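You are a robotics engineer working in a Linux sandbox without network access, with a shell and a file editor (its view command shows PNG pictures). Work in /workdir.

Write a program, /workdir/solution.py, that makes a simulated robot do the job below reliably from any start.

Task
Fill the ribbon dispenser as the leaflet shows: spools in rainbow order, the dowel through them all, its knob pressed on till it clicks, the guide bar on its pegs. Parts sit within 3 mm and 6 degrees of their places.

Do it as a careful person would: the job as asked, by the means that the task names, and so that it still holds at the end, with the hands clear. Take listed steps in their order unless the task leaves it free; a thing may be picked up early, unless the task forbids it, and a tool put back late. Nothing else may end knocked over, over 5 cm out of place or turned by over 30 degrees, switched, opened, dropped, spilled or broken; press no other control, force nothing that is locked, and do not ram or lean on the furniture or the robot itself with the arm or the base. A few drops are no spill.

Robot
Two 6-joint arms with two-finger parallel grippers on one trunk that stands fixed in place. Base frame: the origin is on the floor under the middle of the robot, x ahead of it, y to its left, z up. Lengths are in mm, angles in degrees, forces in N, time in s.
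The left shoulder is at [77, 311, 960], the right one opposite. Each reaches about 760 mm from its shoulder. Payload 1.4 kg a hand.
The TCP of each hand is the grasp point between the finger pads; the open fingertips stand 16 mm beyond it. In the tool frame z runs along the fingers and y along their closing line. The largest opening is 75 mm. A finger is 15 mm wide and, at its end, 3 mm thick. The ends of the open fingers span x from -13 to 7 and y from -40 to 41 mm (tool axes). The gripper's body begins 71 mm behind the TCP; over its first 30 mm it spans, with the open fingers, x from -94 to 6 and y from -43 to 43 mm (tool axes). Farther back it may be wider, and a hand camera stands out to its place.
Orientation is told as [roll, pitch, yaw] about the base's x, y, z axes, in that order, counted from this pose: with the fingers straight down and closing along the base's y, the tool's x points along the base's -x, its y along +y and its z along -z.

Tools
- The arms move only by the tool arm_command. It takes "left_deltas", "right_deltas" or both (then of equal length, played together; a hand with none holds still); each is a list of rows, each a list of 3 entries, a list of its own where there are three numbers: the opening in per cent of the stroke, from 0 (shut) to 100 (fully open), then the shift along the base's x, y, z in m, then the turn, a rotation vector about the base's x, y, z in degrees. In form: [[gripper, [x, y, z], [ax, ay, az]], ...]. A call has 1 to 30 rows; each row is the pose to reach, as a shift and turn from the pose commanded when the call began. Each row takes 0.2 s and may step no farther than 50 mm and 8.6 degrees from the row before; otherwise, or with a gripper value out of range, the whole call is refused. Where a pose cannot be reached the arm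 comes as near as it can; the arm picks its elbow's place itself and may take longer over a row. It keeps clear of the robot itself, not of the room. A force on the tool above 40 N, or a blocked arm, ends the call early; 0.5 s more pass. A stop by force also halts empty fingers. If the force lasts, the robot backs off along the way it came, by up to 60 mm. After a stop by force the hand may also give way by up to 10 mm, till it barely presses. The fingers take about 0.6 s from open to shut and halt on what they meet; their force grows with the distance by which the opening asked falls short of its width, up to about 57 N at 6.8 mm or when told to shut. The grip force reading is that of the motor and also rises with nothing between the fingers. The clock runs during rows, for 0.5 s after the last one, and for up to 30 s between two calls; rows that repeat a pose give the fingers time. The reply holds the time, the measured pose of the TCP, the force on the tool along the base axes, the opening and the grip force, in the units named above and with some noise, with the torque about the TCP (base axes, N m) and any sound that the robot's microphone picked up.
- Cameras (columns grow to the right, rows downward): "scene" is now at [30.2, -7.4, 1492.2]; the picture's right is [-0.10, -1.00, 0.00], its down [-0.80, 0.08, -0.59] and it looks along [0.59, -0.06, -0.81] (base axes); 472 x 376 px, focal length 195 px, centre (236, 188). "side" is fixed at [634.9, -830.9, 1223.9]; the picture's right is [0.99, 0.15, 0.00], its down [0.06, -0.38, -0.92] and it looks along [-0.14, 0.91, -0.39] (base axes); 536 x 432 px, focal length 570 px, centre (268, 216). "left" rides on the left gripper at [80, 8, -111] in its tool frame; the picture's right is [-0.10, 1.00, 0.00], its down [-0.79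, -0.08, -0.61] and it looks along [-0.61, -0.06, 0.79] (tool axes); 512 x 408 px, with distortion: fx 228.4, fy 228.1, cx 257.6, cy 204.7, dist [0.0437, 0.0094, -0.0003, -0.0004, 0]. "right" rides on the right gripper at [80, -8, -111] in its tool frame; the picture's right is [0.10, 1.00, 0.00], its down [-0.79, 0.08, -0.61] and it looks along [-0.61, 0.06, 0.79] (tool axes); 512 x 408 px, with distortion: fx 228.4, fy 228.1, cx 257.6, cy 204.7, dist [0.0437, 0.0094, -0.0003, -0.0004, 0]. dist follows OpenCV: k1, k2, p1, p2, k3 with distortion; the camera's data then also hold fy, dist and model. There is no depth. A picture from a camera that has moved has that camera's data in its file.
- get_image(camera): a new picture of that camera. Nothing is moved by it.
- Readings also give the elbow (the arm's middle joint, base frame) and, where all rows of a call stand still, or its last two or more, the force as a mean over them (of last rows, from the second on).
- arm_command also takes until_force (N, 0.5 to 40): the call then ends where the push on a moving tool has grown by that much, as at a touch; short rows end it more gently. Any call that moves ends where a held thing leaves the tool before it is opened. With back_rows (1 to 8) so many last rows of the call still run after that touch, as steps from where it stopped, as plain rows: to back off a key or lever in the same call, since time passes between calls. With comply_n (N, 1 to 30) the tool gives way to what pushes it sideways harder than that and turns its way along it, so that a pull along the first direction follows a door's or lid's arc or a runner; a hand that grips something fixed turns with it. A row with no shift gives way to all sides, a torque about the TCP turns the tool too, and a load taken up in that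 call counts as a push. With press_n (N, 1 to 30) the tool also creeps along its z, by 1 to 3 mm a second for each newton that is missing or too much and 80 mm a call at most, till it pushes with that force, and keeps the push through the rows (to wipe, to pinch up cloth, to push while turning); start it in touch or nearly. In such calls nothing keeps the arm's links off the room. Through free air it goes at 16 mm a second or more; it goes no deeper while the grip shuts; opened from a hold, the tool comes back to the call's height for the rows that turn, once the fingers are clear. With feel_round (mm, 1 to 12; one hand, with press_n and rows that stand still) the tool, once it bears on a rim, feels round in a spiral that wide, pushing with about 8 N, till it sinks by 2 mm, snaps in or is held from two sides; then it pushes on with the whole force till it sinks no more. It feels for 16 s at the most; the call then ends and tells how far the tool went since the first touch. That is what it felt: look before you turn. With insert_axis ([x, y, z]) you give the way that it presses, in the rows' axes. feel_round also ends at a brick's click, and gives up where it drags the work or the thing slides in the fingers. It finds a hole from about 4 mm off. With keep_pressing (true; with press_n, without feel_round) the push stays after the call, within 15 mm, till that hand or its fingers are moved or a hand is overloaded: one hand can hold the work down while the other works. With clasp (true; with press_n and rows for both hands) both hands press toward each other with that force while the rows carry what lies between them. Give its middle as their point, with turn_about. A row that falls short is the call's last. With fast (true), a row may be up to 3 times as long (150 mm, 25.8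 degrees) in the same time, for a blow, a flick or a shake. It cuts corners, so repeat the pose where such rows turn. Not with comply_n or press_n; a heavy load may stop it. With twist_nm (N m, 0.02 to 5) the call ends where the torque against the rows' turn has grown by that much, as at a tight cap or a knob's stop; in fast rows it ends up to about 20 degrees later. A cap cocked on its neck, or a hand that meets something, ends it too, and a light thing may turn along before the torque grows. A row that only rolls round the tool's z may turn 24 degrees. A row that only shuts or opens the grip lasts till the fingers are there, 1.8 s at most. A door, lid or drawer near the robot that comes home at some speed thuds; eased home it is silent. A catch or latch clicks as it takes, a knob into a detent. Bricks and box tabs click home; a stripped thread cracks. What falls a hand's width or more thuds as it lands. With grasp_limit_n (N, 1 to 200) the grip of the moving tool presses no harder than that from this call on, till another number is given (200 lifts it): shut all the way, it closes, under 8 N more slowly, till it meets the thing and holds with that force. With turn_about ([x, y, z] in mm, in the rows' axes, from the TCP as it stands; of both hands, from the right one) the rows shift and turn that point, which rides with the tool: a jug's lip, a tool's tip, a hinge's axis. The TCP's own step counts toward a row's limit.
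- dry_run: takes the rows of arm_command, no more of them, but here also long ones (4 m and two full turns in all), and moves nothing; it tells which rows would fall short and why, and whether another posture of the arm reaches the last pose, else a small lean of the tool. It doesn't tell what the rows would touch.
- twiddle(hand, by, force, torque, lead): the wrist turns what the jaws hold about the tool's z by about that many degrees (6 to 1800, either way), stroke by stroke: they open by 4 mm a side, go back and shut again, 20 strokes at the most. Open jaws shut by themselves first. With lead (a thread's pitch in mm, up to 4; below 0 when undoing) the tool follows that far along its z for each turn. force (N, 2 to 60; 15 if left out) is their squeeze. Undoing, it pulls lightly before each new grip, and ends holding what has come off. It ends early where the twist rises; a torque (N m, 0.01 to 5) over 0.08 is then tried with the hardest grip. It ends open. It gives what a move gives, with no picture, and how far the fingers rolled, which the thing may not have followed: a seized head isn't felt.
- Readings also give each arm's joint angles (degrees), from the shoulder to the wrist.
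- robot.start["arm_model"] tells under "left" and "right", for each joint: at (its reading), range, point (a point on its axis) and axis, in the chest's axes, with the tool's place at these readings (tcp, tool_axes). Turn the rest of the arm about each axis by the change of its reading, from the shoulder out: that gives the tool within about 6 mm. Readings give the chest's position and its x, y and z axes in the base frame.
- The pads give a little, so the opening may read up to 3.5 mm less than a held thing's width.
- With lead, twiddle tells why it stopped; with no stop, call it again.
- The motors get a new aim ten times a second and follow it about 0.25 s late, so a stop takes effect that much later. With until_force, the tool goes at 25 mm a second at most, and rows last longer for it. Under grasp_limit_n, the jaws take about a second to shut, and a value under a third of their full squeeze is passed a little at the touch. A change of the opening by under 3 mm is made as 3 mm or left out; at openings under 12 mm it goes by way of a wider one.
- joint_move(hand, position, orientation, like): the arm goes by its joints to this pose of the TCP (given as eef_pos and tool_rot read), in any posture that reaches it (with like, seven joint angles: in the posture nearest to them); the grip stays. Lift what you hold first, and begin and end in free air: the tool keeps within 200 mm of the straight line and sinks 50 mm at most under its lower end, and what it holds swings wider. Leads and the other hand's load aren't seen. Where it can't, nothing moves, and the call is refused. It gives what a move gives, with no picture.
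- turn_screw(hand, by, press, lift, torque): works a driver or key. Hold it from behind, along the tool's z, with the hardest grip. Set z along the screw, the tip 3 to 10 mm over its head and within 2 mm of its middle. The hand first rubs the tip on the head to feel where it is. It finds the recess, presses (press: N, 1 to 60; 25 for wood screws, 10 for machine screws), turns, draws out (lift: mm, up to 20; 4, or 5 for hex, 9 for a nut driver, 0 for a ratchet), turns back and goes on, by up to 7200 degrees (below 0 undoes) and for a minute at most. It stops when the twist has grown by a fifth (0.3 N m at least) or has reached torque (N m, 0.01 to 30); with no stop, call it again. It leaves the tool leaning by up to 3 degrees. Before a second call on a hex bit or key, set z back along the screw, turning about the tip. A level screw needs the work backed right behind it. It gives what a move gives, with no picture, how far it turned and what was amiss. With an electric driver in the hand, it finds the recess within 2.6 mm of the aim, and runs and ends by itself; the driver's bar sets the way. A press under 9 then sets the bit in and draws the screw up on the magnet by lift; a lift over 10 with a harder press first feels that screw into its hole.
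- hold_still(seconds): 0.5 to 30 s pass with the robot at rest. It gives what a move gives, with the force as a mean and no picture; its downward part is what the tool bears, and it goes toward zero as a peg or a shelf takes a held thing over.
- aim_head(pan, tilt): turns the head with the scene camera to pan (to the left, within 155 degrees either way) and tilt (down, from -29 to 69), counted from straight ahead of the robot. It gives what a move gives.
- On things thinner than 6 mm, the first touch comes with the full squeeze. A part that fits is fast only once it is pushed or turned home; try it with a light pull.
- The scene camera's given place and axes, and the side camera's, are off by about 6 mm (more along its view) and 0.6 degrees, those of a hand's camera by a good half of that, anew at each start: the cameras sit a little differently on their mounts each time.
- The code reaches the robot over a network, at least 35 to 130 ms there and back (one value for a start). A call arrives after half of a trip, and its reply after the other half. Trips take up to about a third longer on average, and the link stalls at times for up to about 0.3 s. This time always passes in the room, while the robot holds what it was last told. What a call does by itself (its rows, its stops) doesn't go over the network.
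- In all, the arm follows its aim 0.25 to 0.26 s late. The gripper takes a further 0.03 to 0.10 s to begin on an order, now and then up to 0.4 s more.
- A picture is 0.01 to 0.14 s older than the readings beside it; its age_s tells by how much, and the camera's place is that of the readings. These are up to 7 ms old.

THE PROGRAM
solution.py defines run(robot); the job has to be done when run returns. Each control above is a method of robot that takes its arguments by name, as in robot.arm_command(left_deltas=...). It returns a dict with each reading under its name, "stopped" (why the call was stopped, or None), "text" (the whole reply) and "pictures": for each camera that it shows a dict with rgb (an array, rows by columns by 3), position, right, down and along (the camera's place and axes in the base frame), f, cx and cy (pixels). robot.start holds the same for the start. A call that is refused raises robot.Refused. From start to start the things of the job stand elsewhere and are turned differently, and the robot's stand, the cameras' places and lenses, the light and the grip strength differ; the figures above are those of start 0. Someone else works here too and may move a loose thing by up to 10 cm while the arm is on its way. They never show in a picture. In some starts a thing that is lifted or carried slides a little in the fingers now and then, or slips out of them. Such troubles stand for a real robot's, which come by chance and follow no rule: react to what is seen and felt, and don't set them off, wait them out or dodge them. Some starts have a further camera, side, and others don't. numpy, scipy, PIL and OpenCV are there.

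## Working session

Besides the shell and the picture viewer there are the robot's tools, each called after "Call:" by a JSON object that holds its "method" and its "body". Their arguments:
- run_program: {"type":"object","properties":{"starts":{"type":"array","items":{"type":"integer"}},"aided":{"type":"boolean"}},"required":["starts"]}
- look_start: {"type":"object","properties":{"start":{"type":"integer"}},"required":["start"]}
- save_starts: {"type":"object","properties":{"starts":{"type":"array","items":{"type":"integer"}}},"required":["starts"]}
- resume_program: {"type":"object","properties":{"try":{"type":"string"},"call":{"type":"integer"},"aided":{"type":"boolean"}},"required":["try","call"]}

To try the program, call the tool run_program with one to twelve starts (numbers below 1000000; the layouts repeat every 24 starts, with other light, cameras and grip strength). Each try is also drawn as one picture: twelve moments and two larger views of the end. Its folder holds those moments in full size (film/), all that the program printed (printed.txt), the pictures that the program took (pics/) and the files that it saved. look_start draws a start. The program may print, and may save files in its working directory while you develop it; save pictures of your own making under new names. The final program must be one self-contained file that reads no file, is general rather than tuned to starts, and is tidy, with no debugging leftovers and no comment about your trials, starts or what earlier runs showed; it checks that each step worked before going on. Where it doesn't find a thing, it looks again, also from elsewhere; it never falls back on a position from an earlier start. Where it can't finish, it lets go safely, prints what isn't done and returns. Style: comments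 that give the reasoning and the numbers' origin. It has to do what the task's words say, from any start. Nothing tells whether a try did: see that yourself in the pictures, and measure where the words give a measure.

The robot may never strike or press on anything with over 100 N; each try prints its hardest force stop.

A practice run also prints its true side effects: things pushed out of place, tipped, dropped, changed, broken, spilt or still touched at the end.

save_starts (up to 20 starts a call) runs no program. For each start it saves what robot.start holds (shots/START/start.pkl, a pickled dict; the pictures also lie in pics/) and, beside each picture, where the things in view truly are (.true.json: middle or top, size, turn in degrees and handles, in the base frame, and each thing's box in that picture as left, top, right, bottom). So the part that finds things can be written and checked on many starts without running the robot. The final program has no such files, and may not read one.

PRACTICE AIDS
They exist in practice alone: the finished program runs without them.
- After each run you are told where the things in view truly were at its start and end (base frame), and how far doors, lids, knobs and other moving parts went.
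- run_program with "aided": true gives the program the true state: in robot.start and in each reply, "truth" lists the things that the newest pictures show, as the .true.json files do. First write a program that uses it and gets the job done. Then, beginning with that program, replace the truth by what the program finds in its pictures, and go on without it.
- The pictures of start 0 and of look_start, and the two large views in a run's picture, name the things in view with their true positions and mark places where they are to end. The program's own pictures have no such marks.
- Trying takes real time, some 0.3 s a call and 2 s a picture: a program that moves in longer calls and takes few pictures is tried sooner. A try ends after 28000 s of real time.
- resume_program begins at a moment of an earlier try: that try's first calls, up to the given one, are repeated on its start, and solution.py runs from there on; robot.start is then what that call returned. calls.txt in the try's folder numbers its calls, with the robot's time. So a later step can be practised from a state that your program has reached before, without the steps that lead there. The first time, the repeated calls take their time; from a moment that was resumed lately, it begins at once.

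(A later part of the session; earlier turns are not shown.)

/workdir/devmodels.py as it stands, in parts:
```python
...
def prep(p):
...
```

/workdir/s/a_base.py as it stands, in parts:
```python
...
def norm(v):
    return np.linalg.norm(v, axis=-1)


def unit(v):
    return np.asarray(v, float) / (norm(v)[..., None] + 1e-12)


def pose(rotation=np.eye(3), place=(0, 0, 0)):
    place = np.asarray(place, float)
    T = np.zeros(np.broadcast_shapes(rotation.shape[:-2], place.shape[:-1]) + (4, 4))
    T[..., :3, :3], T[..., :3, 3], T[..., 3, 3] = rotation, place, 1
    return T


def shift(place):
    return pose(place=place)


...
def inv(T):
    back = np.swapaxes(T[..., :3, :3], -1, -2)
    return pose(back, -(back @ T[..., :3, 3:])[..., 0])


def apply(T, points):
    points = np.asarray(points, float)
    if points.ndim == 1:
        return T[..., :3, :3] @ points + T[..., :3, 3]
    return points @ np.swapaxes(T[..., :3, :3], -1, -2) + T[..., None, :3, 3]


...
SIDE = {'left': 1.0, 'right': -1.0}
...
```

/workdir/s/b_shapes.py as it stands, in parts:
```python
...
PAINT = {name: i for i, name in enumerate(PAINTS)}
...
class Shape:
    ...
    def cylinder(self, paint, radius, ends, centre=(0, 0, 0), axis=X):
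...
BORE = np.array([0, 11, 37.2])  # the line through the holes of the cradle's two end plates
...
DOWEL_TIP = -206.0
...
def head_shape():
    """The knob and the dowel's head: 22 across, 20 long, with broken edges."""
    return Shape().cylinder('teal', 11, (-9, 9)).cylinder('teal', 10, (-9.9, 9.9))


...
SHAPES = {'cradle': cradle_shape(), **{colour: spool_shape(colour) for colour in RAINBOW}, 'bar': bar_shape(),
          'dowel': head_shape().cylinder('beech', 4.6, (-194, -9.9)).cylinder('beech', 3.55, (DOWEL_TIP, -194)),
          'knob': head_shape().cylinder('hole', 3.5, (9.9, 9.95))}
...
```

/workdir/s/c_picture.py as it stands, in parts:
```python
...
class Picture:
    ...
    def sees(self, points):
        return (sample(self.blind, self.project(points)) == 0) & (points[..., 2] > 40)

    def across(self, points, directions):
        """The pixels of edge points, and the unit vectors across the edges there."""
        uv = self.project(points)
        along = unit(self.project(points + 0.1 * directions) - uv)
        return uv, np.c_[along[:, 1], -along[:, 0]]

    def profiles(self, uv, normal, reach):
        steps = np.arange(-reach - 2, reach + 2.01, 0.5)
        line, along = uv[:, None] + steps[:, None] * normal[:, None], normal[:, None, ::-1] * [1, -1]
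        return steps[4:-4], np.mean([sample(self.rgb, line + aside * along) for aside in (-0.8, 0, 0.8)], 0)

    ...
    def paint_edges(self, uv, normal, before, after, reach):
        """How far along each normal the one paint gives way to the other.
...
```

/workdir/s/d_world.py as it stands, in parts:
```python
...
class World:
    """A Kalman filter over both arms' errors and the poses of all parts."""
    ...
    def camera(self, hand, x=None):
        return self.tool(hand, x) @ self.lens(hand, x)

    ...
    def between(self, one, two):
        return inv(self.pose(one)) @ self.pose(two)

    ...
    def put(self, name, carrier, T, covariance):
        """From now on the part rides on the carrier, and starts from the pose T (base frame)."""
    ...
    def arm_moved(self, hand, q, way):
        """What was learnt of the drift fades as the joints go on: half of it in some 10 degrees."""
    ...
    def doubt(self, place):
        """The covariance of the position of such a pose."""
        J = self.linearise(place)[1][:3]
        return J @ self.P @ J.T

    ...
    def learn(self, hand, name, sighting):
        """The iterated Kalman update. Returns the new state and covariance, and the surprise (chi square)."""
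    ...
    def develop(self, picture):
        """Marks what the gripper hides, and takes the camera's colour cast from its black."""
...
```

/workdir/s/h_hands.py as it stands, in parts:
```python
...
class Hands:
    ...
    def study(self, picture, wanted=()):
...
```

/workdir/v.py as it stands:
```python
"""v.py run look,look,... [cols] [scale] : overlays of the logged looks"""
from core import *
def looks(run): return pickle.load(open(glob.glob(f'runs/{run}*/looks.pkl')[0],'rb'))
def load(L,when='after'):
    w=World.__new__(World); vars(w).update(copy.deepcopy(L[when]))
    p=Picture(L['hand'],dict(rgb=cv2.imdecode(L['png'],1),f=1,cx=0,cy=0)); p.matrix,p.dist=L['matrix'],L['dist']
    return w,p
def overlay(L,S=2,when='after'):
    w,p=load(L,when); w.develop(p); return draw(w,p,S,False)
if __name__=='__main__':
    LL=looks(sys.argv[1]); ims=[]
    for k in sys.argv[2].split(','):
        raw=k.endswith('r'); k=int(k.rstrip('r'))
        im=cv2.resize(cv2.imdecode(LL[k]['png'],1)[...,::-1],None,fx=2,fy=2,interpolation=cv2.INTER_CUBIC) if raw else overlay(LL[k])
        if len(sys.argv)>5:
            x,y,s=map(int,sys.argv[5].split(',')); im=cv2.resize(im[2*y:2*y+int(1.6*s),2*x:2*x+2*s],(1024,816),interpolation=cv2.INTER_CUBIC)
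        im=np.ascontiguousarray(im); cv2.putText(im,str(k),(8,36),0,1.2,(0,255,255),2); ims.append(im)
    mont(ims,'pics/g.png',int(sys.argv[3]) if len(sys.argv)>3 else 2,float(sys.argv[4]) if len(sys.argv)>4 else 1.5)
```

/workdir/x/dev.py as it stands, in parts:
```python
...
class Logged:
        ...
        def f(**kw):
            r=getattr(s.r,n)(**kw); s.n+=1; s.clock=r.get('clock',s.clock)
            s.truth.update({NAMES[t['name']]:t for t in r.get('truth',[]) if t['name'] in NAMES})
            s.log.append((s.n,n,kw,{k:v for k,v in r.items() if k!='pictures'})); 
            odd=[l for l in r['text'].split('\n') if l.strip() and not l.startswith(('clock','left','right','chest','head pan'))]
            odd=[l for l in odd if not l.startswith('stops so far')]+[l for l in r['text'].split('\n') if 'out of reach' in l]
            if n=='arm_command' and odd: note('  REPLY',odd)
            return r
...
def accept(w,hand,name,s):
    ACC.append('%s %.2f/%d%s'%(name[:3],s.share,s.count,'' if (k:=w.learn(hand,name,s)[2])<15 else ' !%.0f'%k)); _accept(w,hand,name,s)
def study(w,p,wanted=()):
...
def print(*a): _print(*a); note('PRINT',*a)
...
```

```bash
cd /workdir; export OMP_NUM_THREADS=1; python3 v.py 014_start2 49,50,48,57 2 1.5; python3 - <<'E'
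import pickle
L=pickle.load(open('runs/014_start2/looks.pkl','rb'))
for k in (43,45,49,50,54,57,63):
    print(k,L[k]['truth']['dowel'],L[k]['truth']['cradle'])
E
```

```text
43 {'name': 'spool dowel', 'centre': [574.0, 249.0, 801.0], 'size': [22.0, 22.0, 216.0], 'yaw': -137.0, 'tilt': 92, 'foot_top_z': [785.0, 816.0]} {'name': 'dispenser cradle', 'centre': [368.0, 359.0, 773.0], 'size': [184.0, 90.0, 67.0], 'yaw': -30.0, 'tilt': 0, 'foot_top_z': [740.0, 807.0]}
45 {'name': 'spool dowel', 'centre': [553.0, 267.0, 776.0], 'size': [22.0, 22.0, 216.0], 'yaw': -122.0, 'tilt': 90, 'foot_top_z': [763.0, 789.0]} {'name': 'dispenser cradle', 'centre': [368.0, 359.0, 773.0], 'size': [184.0, 90.0, 67.0], 'yaw': -30.0, 'tilt': 0, 'foot_top_z': [740.0, 807.0]}
49 {'name': 'spool dowel', 'centre': [553.0, 267.0, 776.0], 'size': [22.0, 22.0, 216.0], 'yaw': -122.0, 'tilt': 90, 'foot_top_z': [763.0, 789.0]} {'name': 'dispenser cradle', 'centre': [368.0, 359.0, 773.0], 'size': [184.0, 90.0, 67.0], 'yaw': -30.0, 'tilt': 0, 'foot_top_z': [740.0, 807.0]}
50 {'name': 'spool dowel', 'centre': [545.0, 270.0, 780.0], 'size': [22.0, 22.0, 216.0], 'yaw': -139.0, 'tilt': 92, 'foot_top_z': [763.0, 796.0]} {'name': 'dispenser cradle', 'centre': [367.0, 360.0, 773.0], 'size': [184.0, 90.0, 67.0], 'yaw': -30.0, 'tilt': 0, 'foot_top_z': [740.0, 807.0]}
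54 {'name': 'spool dowel', 'centre': [555.0, 265.0, 776.0], 'size': [22.0, 22.0, 216.0], 'yaw': -126.0, 'tilt': 91, 'foot_top_z': [763.0, 790.0]} {'name': 'dispenser cradle', 'centre': [367.0, 360.0, 773.0], 'size': [184.0, 90.0, 67.0], 'yaw': -30.0, 'tilt': 0, 'foot_top_z': [740.0, 807.0]}
57 {'name': 'spool dowel', 'centre': [547.0, 272.0, 779.0], 'size': [22.0, 22.0, 216.0], 'yaw': -144.0, 'tilt': 93, 'foot_top_z': [762.0, 797.0]} {'name': 'dispenser cradle', 'centre': [367.0, 360.0, 773.0], 'size': [184.0, 90.0, 67.0], 'yaw': -30.0, 'tilt': 0, 'foot_top_z': [740.0, 807.0]}
63 {'name': 'spool dowel', 'centre': [553.0, 268.0, 776.0], 'size': [22.0, 22.0, 216.0], 'yaw': -129.0, 'tilt': 91, 'foot_top_z': [762.0, 790.0]} {'name': 'dispenser cradle', 'centre': [367.0, 360.0, 773.0], 'size': [184.0, 90.0, 67.0], 'yaw': -30.0, 'tilt': 0, 'foot_top_z': [740.0, 807.0]}
```

View /workdir/pics/g.png

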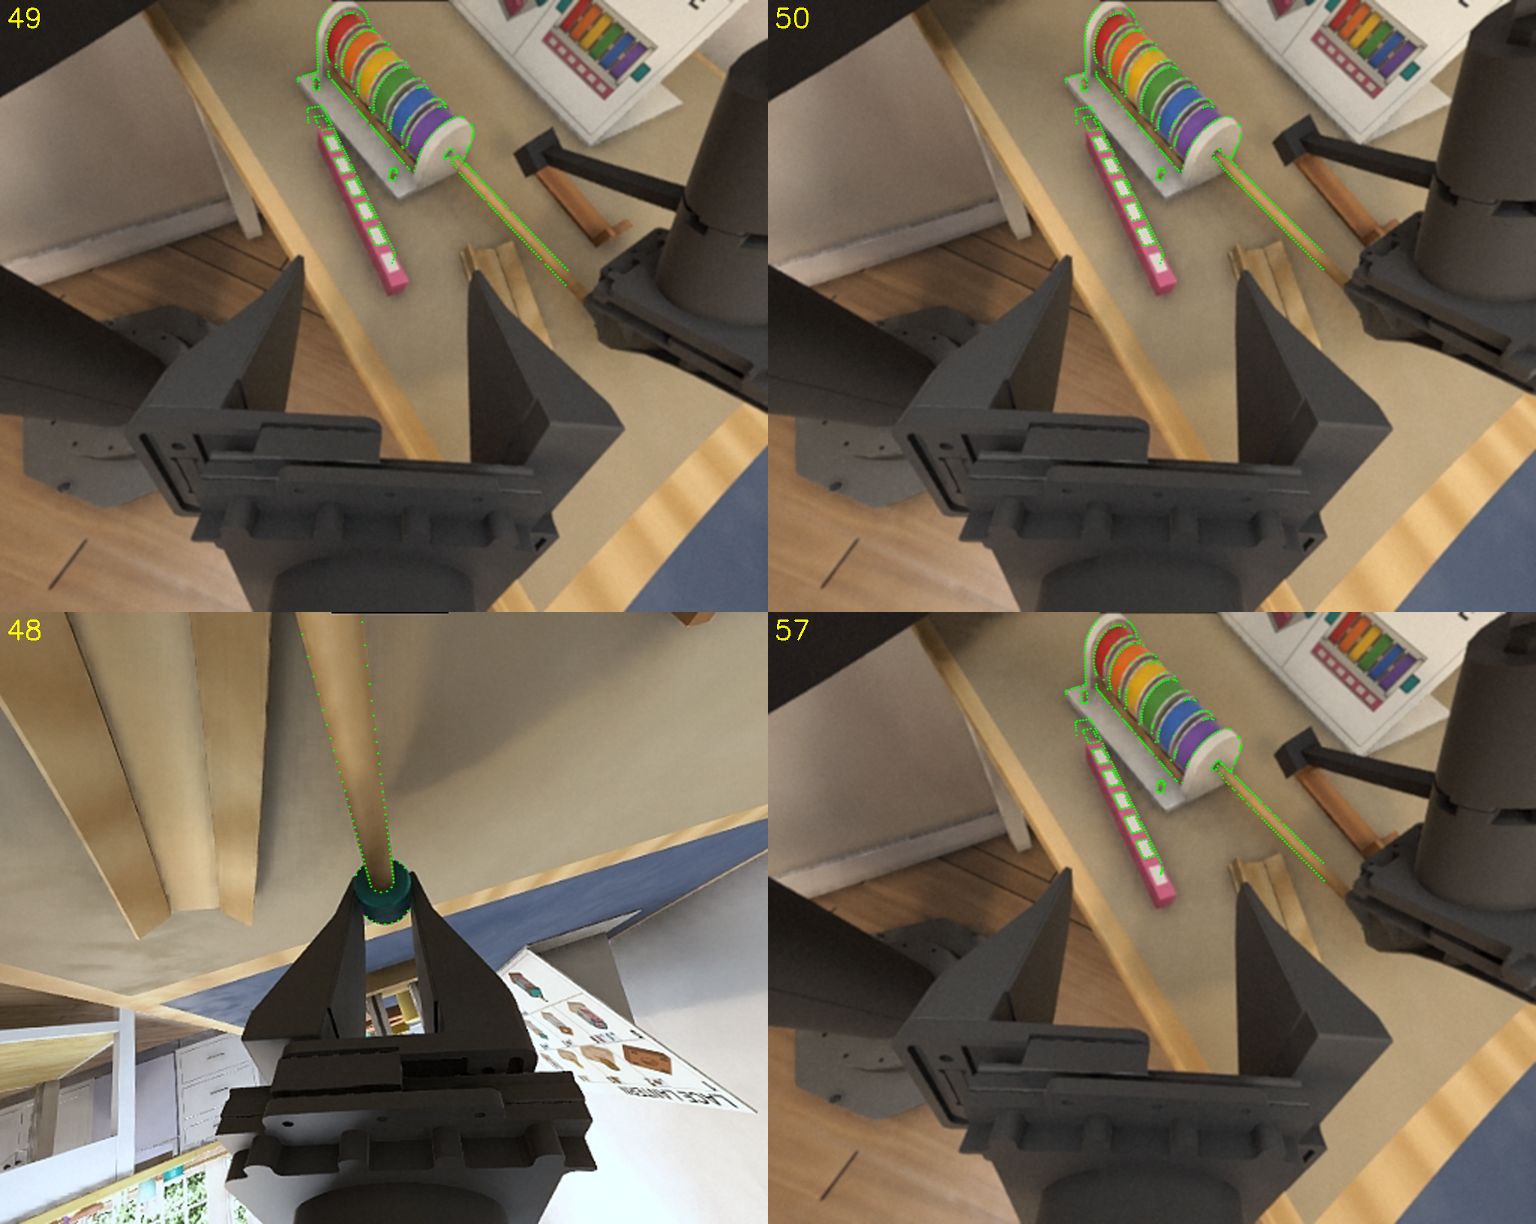

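```bash
cd /workdir; export OMP_NUM_THREADS=1; cat > rp.py <<'E'
"""replay of logged looks with the present code"""
from v import *
ACC=[]; _accept=World.accept
def accept(w,hand,name,s):
    ACC.append('%s %.2f/%d%s'%(name[:3],s.share,s.count,'' if (k:=w.learn(hand,name,s)[2])<8 else ' !%.0f'%k)); _accept(w,hand,name,s)
World.accept=accept
def replay(LL,first,last,each=None,prep=None):
    w,_=load(LL[first],'before')
    if prep: prep(w)
    for k in range(first,last+1):
        b,p=load(LL[k],'before')
        for h in SIDE:
            if np.abs(b.q[h]-w.q[h]).max()>1e-3 or np.abs(b.way[h]-w.way[h]).max()>1e-3: w.arm_moved(h,b.q[h],b.way[h])
            w.opening[h]=b.opening[h]
        if k>first:
            a=LL[k-1]['after']
            for n in b.parts:
                at=w.at[n]
                if n in a['parts'] and (a['parts'][n][0]!=b.parts[n][0] or not np.allclose(a['parts'][n][1],b.parts[n][1])):
                    w.put(n,b.parts[n][0],w.pose(b.parts[n][0])@b.between(b.parts[n][0],n),b.P[b.at[n],b.at[n]])
                else:
                    d=b.P[b.at[n],b.at[n]]-a['P'][b.at[n],b.at[n]]
                    if np.trace(d)>0.1: w.P[at,at]+=d
        ACC.clear(); w.study(p,LL[k]['wanted'])
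        if each: each(w,k,LL[k])
    return w
def tipline(w,k,L):
    D=w.between('cradle','dowel'); t=L['truth']['dowel']; f=t['foot_top_z']
    tip=apply(D,DOWEL_TIP*X)-BORE; axes=D[:3,:3]
    C=axes@w.doubt(lambda x: inv(w.pose('cradle', x)) @ w.pose('dowel', x) @ shift(DOWEL_TIP*X))@axes.T
    tz=(f[0]+11 if t['tilt']>=90 else f[1]-11)-777.2; hz=(f[1]-11 if t['tilt']>=90 else f[0]+11)-777.2
    print(k,L['hand'][0],'tip',tip.round(1),'sd',np.sqrt(np.diag(C)).round(1),'head z %.1f'%(D[2,3]-BORE[2]),'TRUE tip %.0f head %.0f tilt %d'%(tz,hz,t['tilt']),'|',', '.join(a for a in ACC if a[:3] in('dow','cra') or '!' in a))
E
cat > /tmp/q.py <<'E'
from rp import *
LL=looks('014_start2')
for r in (4.6,4.5,4.7):
    SHAPES['dowel']=head_shape().cylinder('beech', r, (-194, -9.9)).cylinder('beech', 3.55, (DOWEL_TIP, -194))
    print('radius',r); replay(LL,41,50,tipline)
E
python3 - < /tmp/q.py
```

```text
radius 4.6
41 l tip [ 75.1 132.6  35.8] sd [1.4 0.8 2.6] head z 27.6 TRUE tip 28 head 29 tilt 90 | dow 0.68/77
42 l tip [126.2  -1.9  27. ] sd [1.2 0.9 1.8] head z 26.3 TRUE tip 19 head 28 tilt 92 | dow 0.76/76
43 r tip [126.8  -2.2  20.1] sd [0.6 0.7 0.8] head z 25.3 TRUE tip 19 head 28 tilt 92 | cra 0.93/165 !16, bar 0.74/171 !9, dow 0.96/114 !20
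44 l tip [101.    0.2   6.3] sd [1.6 0.8 2. ] head z -2.1 TRUE tip -3 head 1 tilt 90 | dow 0.90/77
45 r tip [99.2  2.6 -2.5] sd [0.9 1.3 1.4] head z -0.7 TRUE tip -3 head 1 tilt 90 | cra 0.92/153, dow 0.98/96 !26
46 l tip [101.    0.2   6.6] sd [1.6 0.8 2. ] head z -2.0 TRUE tip -3 head 1 tilt 90 | dow 0.90/77
47 r tip [99.1  2.6 -2.7] sd [0.9 1.3 1.4] head z -0.8 TRUE tip -3 head 1 tilt 90 | cra 0.92/151, dow 0.97/100 !27
48 l tip [101.    0.2   6.4] sd [1.6 0.8 2. ] head z -2.0 TRUE tip -3 head 1 tilt 90 | dow 0.88/77
49 r tip [100.6   0.3   0.5] sd [0.6 0.7 0.8] head z -1.7 TRUE tip -3 head 1 tilt 90 | cra 0.92/148, dow 0.97/96 !23
50 r tip [91.5  0.2 -0.1] sd [0.6 0.8 0.7] head z 5.2 TRUE tip -3 head 8 tilt 92 | cra 0.92/146, dow 0.95/100
radius 4.5
41 l tip [ 75.4 132.6  40.1] sd [1.7 0.8 2.6] head z 27.4 TRUE tip 28 head 29 tilt 90 | dow 0.62/76
42 l tip [125.9  -2.4  30.6] sd [1.4 0.9 1.9] head z 26.4 TRUE tip 19 head 28 tilt 92 | dow 0.70/76
43 r tip [125.2   0.7  17.1] sd [0.9 1.3 1.4] head z 24.5 TRUE tip 19 head 28 tilt 92 | cra 0.93/166 !16, bar 0.74/171 !9, dow 0.97/115 !40
44 l tip [100.8   0.5   8.9] sd [1.6 0.9 2.1] head z -1.8 TRUE tip -3 head 1 tilt 90 | dow 0.74/77
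45 r tip [98.4  3.8 -3.8] sd [1.  1.4 1.5] head z -1.0 TRUE tip -3 head 1 tilt 90 | cra 0.92/156, dow 0.91/104 !42
46 l tip [100.8   0.4   9. ] sd [1.6 0.8 2.1] head z -1.8 TRUE tip -3 head 1 tilt 90 | dow 0.71/77
47 r tip [98.2  3.7 -3.7] sd [0.9 1.3 1.4] head z -1.0 TRUE tip -3 head 1 tilt 90 | cra 0.91/151, dow 0.93/100 !43
48 l tip [100.7   0.4   9. ] sd [1.6 0.8 2. ] head z -1.8 TRUE tip -3 head 1 tilt 90 | dow 0.73/75
49 r tip [98.7  3.5 -3.4] sd [1.  1.3 1.4] head z -1.2 TRUE tip -3 head 1 tilt 90 | cra 0.91/150, dow 0.93/103 !38
50 r tip [90.4  3.7 -3.9] sd [1.1 1.3 1.3] head z 5.7 TRUE tip -3 head 8 tilt 92 | cra 0.88/154, dow 0.96/93
radius 4.7
41 l tip [ 75.1 132.6  34.2] sd [1.3 0.8 2.5] head z 27.5 TRUE tip 28 head 29 tilt 90 | dow 0.83/76
42 l tip [126.2  -1.7  25.1] sd [1.2 0.9 1.8] head z 26.2 TRUE tip 19 head 28 tilt 92 | dow 0.86/76
43 r tip [126.7  -2.1  19.9] sd [0.7 0.7 0.8] head z 25.3 TRUE tip 19 head 28 tilt 92 | cra 0.93/160 !16, bar 0.75/171 !9, dow 0.97/116 !13
44 l tip [101.1   1.   -0.4] sd [0.8 0.8 0.8] head z -2.0 TRUE tip -3 head 1 tilt 90 | dow 0.84/77 !14
45 r tip [100.5   1.   -0.6] sd [0.6 0.7 0.7] head z -1.7 TRUE tip -3 head 1 tilt 90 | cra 0.92/153, dow 0.98/100
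46 l tip [100.8   0.7  -0.2] sd [0.6 0.7 0.7] head z -1.8 TRUE tip -3 head 1 tilt 90 | dow 0.83/77 !10
47 r tip [100.4   0.6  -0.3] sd [0.5 0.6 0.6] head z -1.8 TRUE tip -3 head 1 tilt 90 | cra 0.92/153, dow 0.96/101
48 l tip [100.6   0.4   0. ] sd [0.5 0.6 0.6] head z -1.9 TRUE tip -3 head 1 tilt 90 | dow 0.87/77
49 r tip [100.5   0.3  -0. ] sd [0.5 0.6 0.6] head z -1.8 TRUE tip -3 head 1 tilt 90 | cra 0.92/152, dow 0.97/101
50 r tip [91.6  0.2 -0.2] sd [0.6 0.7 0.6] head z 4.8 TRUE tip -3 head 8 tilt 92 | cra 0.91/144, dow 0.96/97
```

```bash
cd /workdir; export OMP_NUM_THREADS=1; python3 v.py 014_start2 48,48r 2 2 130,0,270; cp pics/g.png pics/g1.png;  python3 v.py 014_start2 49,49r,50,50r 2 1.5 270,70,80
```

```text
(no output)
```

View /workdir/pics/g1.png

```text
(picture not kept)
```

View /workdir/pics/g.png

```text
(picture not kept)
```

```bash
cd /workdir; cat s/c_picture.py
```

```text
# ------------------------------------------------------------------------------------- pictures

GRIPPER_TINT = np.array([1.06, 1, 0.935])  # the colours are balanced so that the gripper's black has this tint


def chroma(rgb):
    total = rgb.sum(-1) + 12
    red, green, blue = np.moveaxis(rgb, -1, 0)
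    return np.stack([(red - blue) / total, (2 * green - red - blue) / total], -1)


def unlike(seen, expected, room=0):
    """Below 1 where a chroma may be the expected one. Shade and gloss pale a colour, but hardly turn its hue."""
    colour, off = expected - CHROMA[PAINT['black']], seen - expected
    paler = (off * unit(colour)).sum(-1) ** 2
    hue = (off ** 2).sum(-1) - paler
    return paler / (0.042 + 0.33 * norm(colour) + room) ** 2 + hue / (0.042 + 0.09 * norm(colour) + room) ** 2


def sample(image, uv):
    """The image between its pixels. The points are folded into rows, as remap takes no long ones."""
    flat = np.asarray(uv, np.float32).reshape(-1, 2)
    rows = np.vstack([flat, np.zeros((256 - len(flat) % 256, 2), np.float32)]).reshape(-1, 256, 2)
    values = cv2.remap(image, rows, None, cv2.INTER_LINEAR, borderMode=cv2.BORDER_REPLICATE)
    return values.reshape(-1, *image.shape[2:])[:len(flat)].reshape(*uv.shape[:-1], *image.shape[2:])


def steepest(profiles):
    """Where in each row of colours, sampled every half pixel, the change is, counted from its middle."""
    way = unit(profiles[:, -3:].mean(1) - profiles[:, :3].mean(1))
    weight = np.maximum((np.diff(profiles, axis=1) * way[:, None]).sum(-1), 0) ** 2 * [0.3, 0.7, 1, 1, 1, 1, 0.7, 0.3]
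    return (weight * (np.arange(8) - 3.5) / 2).sum(1) / (weight.sum(1) + 1e-9)


class Picture:
    """A hand camera's picture. Points and rays are in the camera's frame."""

    def __init__(self, hand, data):
        self.hand, self.rgb = hand, data['rgb'].astype(np.float32)
        self.size = np.array(self.rgb.shape[1::-1])
        # The given centre counts from the first pixel's corner, OpenCV from its middle.
        self.matrix = np.array([[data['f'], 0, data['cx'] - 0.5], [0, data.get('fy', data['f']), data['cy'] - 0.5], [0, 0, 1]])
        self.dist = np.array(data.get('dist', np.zeros(5)), float)
        self.chroma = self.light = self.blind = None

    def project(self, points):
        x, y = np.moveaxis(np.clip(points[..., :2] / np.maximum(points[..., 2:], 1), -3, 3), -1, 0)
        k1, k2, p1, p2, k3 = self.dist
        r2 = x * x + y * y
        grow = 1 + r2 * (k1 + r2 * (k2 + r2 * k3))
        bent = np.stack([x * grow + 2 * p1 * x * y + p2 * (r2 + 2 * x * x), y * grow + p1 * (r2 + 2 * y * y) + 2 * p2 * x * y], -1)
        return bent * np.diag(self.matrix)[:2] + self.matrix[:2, 2]

    def rays(self, uv):
        xy = cv2.undistortPoints(np.array(uv, float).reshape(-1, 1, 2), self.matrix, self.dist).reshape(-1, 2)
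        return unit(np.c_[xy, np.ones(len(xy))])

    def grid(self, pitch, low=(0, 0), high=(np.inf, np.inf)):
        spans = [np.arange(a, b, pitch) for a, b in zip(np.maximum(low, 0), np.minimum(high, self.size))]
        return np.stack(np.meshgrid(*spans), -1)

    def balance(self, gains, black, inner, outer):
        """Sets the colours, and the brightness in units of the gripper's. Blind are the picture's frame, the
        gripper's model (inner), and whatever is black near it (outer), each with its blurred edge."""
        self.rgb *= gains
        soft = cv2.GaussianBlur(self.rgb, (0, 0), 0.7)
        self.chroma, self.light = chroma(soft), soft.mean(-1) / np.float32(black)
        black = outer & (self.light < 1.6) & (norm(self.chroma - CHROMA[PAINT['black']]) < 0.05)
        blind = inner | cv2.morphologyEx(black.astype(np.uint8), cv2.MORPH_OPEN, np.ones((5, 5)))
        blind[:2] = blind[-2:] = blind[:, :2] = blind[:, -2:] = 1
        self.blind = cv2.dilate(blind, np.ones((5, 5))).astype(np.float32)

    def sees(self, points):
        return (sample(self.blind, self.project(points)) == 0) & (points[..., 2] > 40)

    def across(self, points, directions):
        """The pixels of edge points, and the unit vectors across the edges there."""
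        uv = self.project(points)
        along = unit(self.project(points + 0.1 * directions) - uv)
        return uv, np.c_[along[:, 1], -along[:, 0]]

    def profiles(self, uv, normal, reach):
        steps = np.arange(-reach - 2, reach + 2.01, 0.5)
        line, along = uv[:, None] + steps[:, None] * normal[:, None], normal[:, None, ::-1] * [1, -1]
        return steps[4:-4], np.mean([sample(self.rgb, line + aside * along) for aside in (-0.8, 0, 0.8)], 0)

    def best_edges(self, offsets, profiles, score, reach):
        """The best score in each row, with a liking for the near ones; and whether it is an edge at all."""
        best = (np.minimum(score, 1 + 0.1 * score) * np.exp(-0.5 * (offsets / (reach + 0.5)) ** 2)).argmax(1)
        rows = np.arange(len(best))
        found = (score[rows, best] > 0.25) & (best > 0) & (best < len(offsets) - 1)
        return offsets[best] + steepest(profiles[rows[:, None], best[:, None] + np.arange(9)]), found

    def paint_edges(self, uv, normal, before, after, reach):
        """How far along each normal the one paint gives way to the other.

        The search goes by chroma, so that shadows' edges don't count; only holes are told by darkness."""
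        offsets, rgb = self.profiles(uv, normal, reach)
        seen = np.concatenate([chroma(rgb), 0.12 * np.log(rgb.mean(-1, keepdims=True) + 10)], -1)
        change = np.c_[CHROMA[after] - CHROMA[before], 0.07 * (1.0 * (before == PAINT['hole']) - (after == PAINT['hole']))]
        size = norm(change)[:, None]
        score = ((seen[:, 6:-2] - seen[:, 2:-6]) * change[:, None]).sum(-1) / size ** 2
        for paint, near, far in ((before, seen[:, 1:-7], seen[:, :-8]), (after, seen[:, 7:-1], seen[:, 8:])):
            score *= np.exp(-0.35 * unlike((near + far)[..., :2] / 2, CHROMA[paint, None], 0.15 * size))
        return self.best_edges(offsets, rgb, score, reach)

    def finger_edges(self, uv, normal, reach):
        """How far along each normal the black of a finger ends."""
        offsets, rgb = self.profiles(uv, normal, reach)
        light = np.log(rgb.mean(-1) + 8)
        even = np.abs(light[:, 1:-7] - light[:, :1]) < 0.3
        return self.best_edges(offsets, rgb, 1.5 * (light[:, 6:-2] - light[:, 2:-6]) * even, reach)

    def misfit(self, uv, expected, room):
        """0 where a pixel has the expected chroma, up to 1 where it has not, and a half where it can't tell."""
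        seen, hidden = np.split(sample(np.dstack([self.chroma, self.blind]), uv), [2], -1)
        return np.where(hidden[..., 0] > 0, 0.5, np.minimum(unlike(seen, expected, room), 1))

    def blobs(self, paint):
        """The middle pixel and the area of each patch of a paint."""
        mask = (unlike(self.chroma, CHROMA[PAINT[paint]]) < (0.7 if paint == 'white' else 1.2)) & (self.blind == 0)
        mask &= self.light > (1.7 if paint == 'white' else 0.5)
        mask = cv2.morphologyEx(mask.astype(np.uint8), cv2.MORPH_OPEN, np.ones((2, 2)))
        mask = cv2.morphologyEx(mask, cv2.MORPH_CLOSE, np.ones((7, 7)))
        _, _, stats, middles = cv2.connectedComponentsWithStats(mask)
        return middles[1:], stats[1:, cv2.CC_STAT_AREA]
```

```bash
cd /workdir; export OMP_NUM_THREADS=1; cat > /tmp/q.py <<'E'
from rp import *
def widths(run,k,when):
    LL=looks(run); w,p=load(LL[k],when); w.develop(p)
    place=inv(w.camera(p.hand))@w.pose('dowel'); eye=inv(place)[:3,3]
    out=[]
    for x in range(-15,-190,-12):
        c=x*X; s=eye-c; s[0]=0; cos=4.6/norm(s); near=c+4.6*cos*unit(s); aside=4.6*np.sqrt(1-cos**2)*np.cross(X,unit(s))
        pts=np.array([near+aside,near-aside]); P=apply(place,pts)
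        if not p.sees(P).all(): continue
        uv,n=p.across(P,np.tile(place[:3,0],(2,1))); wd=norm(uv[0]-uv[1]); o=np.sign(((uv-uv.mean(0))*n).sum(1))[:,None]*n
        off,f=p.paint_edges(uv,o,np.array([PAINT['beech']]*2),np.array([PAINT['table']]*2),3)
        out.append('%d: w%.0f %+.1f%s %+.1f%s'%(x,wd,off[0],'' if f[0] else '?',off[1],'' if f[1] else '?'))
        if x in(-63,-99) and run=='014_start2' and k==41:
            for r in p.profiles(uv,o,3)[1]: print(r.round().astype(int).T)
    print(run,k,p.hand,'|'.join(out))
widths('014_start2',41,'before'); widths('014_start2',41,'after'); widths('014_start2',47+1,'before')
for run in ('013_start0','013_start1','013_start3','014_start18'):
    LL=looks(run); ks=[k for k,L in enumerate(LL) if L['before']['parts'].get('dowel',[0])[0]==L['hand']]
    widths(run,ks[0],'before'); widths(run,ks[2],'before')
E
python3 - < /tmp/q.py
```

```text
[[165 165 165 164 163 163 162 161 160 157 155 151 148 150 152 154 154 152 151 151 151]
 [136 135 135 134 132 132 131 130 128 126 125 123 123 128 134 138 140 141 140 140 140]
 [ 93  92  91  89  87  85  84  83  82  80  79  81  84  94 104 111 116 117 117 117 117]]
[[131 131 129 128 126 124 122 120 118 116 114 114 125 136 142 146 144 143 144 144 144]
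 [107 107 105 103 100  98  96  95  93  91  90  92 105 119 127 133 132 131 132 132 132]
 [ 72  72  71  69  67  65  64  63  61  60  60  62  77  92 102 109 109 108 109 109 109]]
014_start2 41 left -15: w16 -0.0 -0.2|-27: w18 +1.1 +0.7|-39: w20 +1.2 +0.6|-51: w22 +1.5 +1.0|-63: w25 +1.7 +1.2|-75: w29 +1.4? +2.1?|-87: w35 +1.5? -2.4?
[[160 160 159 159 158 157 156 154 150 146 142 144 152 158 157 155 153 152 152 153 153]
 [131 130 129 129 128 127 126 123 120 117 114 120 132 141 143 142 141 140 140 141 141]
 [ 89  88  86  85  84  82  81  78  75  74  74  83 100 113 117 118 118 117 118 118 118]]
[[126 124 123 122 121 120 119 118 116 117 118 131 143 146 147 147 147 147 147 147 147]
 [102 101  99  98  96  95  94  93  92  93  96 111 126 131 134 135 135 135 136 136 136]
 [ 68  67  65  64  63  62  61  61  60  62  66  83 100 105 110 110 111 112 113 113 113]]
014_start2 41 left -15: w16 -0.4 -1.0|-27: w18 +0.9 +0.7|-39: w20 +0.8 +0.8|-51: w22 +0.8 +0.9|-63: w25 +0.9 +0.5|-75: w29 +3.4? +0.5?|-87: w35 +0.6? +0.4?
014_start2 48 left -15: w17 -0.4 +0.4|-27: w18 +0.7 +0.7|-39: w20 +1.0 +0.5|-51: w22 +1.4 +0.2|-63: w26 +2.1 +0.1|-75: w30 +2.1 -0.0|-87: w35 +3.1 +0.1
013_start0 39 right -15: w13 -0.8? -2.5?|-27: w13 -0.2? +0.3|-39: w12 -0.2? +0.6|-51: w11 -0.1? +0.5|-63: w11 -1.2? +0.6|-75: w10 -3.0? +0.9|-87: w10 -0.6 +0.7|-99: w10 -0.7 +0.7|-111: w9 -0.7 +1.0|-123: w9 -1.0 +1.3|-135: w9 -0.7 +1.7
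013_start0 42 right -15: w13 -0.3? -1.0?|-27: w13 +0.2 +3.3?|-39: w12 -0.4? -3.1?|-51: w12 +0.0 -0.9?|-63: w11 +0.2? +2.7|-75: w11 +0.1 -1.7?|-87: w10 +0.0 +0.1|-99: w10 +0.2 -0.0|-111: w9 +0.2 +0.4|-123: w9 -0.1 +0.5|-135: w9 -0.2 +0.3
013_start1 48 right -15: w13 -2.7? -3.1?|-27: w12 +0.3 +0.0|-39: w12 +0.2 +0.2|-51: w11 +0.1 +0.3|-63: w11 -0.1 +0.1|-75: w11 -0.1 +0.3
013_start1 51 right -15: w13 -2.7? -3.4?|-27: w12 +0.6 +0.6|-39: w12 -0.0 +0.7|-51: w11 +0.5 -0.1|-63: w11 -0.3 -0.2|-75: w10 +0.4 -0.3
013_start3 42 right -15: w14 -1.4? -3.2?|-27: w13 +0.8 -0.0|-39: w13 +0.8 -0.1|-51: w12 +0.8 -0.4|-63: w12 +0.8 -0.4|-75: w11 +0.9 -0.4|-87: w11 +0.8 -0.7|-99: w10 +0.8 -1.1|-111: w10 +0.9 -1.2
013_start3 45 right -15: w14 -1.9? +1.1?|-27: w13 +0.2 +0.7|-39: w13 +0.0 +0.7|-51: w12 +0.3 +0.4|-63: w12 +0.1 +0.2|-75: w11 +0.2 +0.6|-87: w11 +0.4 +0.2|-99: w10 +0.2 +0.2|-111: w10 +0.5 +0.4
014_start18 38 left -99: w16 +2.9 +4.0?|-111: w17 -3.6? +4.1?|-123: w19 +3.5? +3.2?|-135: w21 +1.7? +2.5?|-147: w23 +1.8? +2.8?|-159: w27 +1.6? +3.2?|-171: w31 -0.7? +3.6?|-183: w38 -0.1? +0.7?
014_start18 41 left -111: w17 +0.6 +0.4|-123: w19 +0.8 +0.6|-135: w21 +0.3 +0.4|-147: w23 +0.6 +0.5|-159: w26 +0.8 +0.7|-171: w31 +1.0 +0.6|-183: w37 +1.1 +0.7
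```

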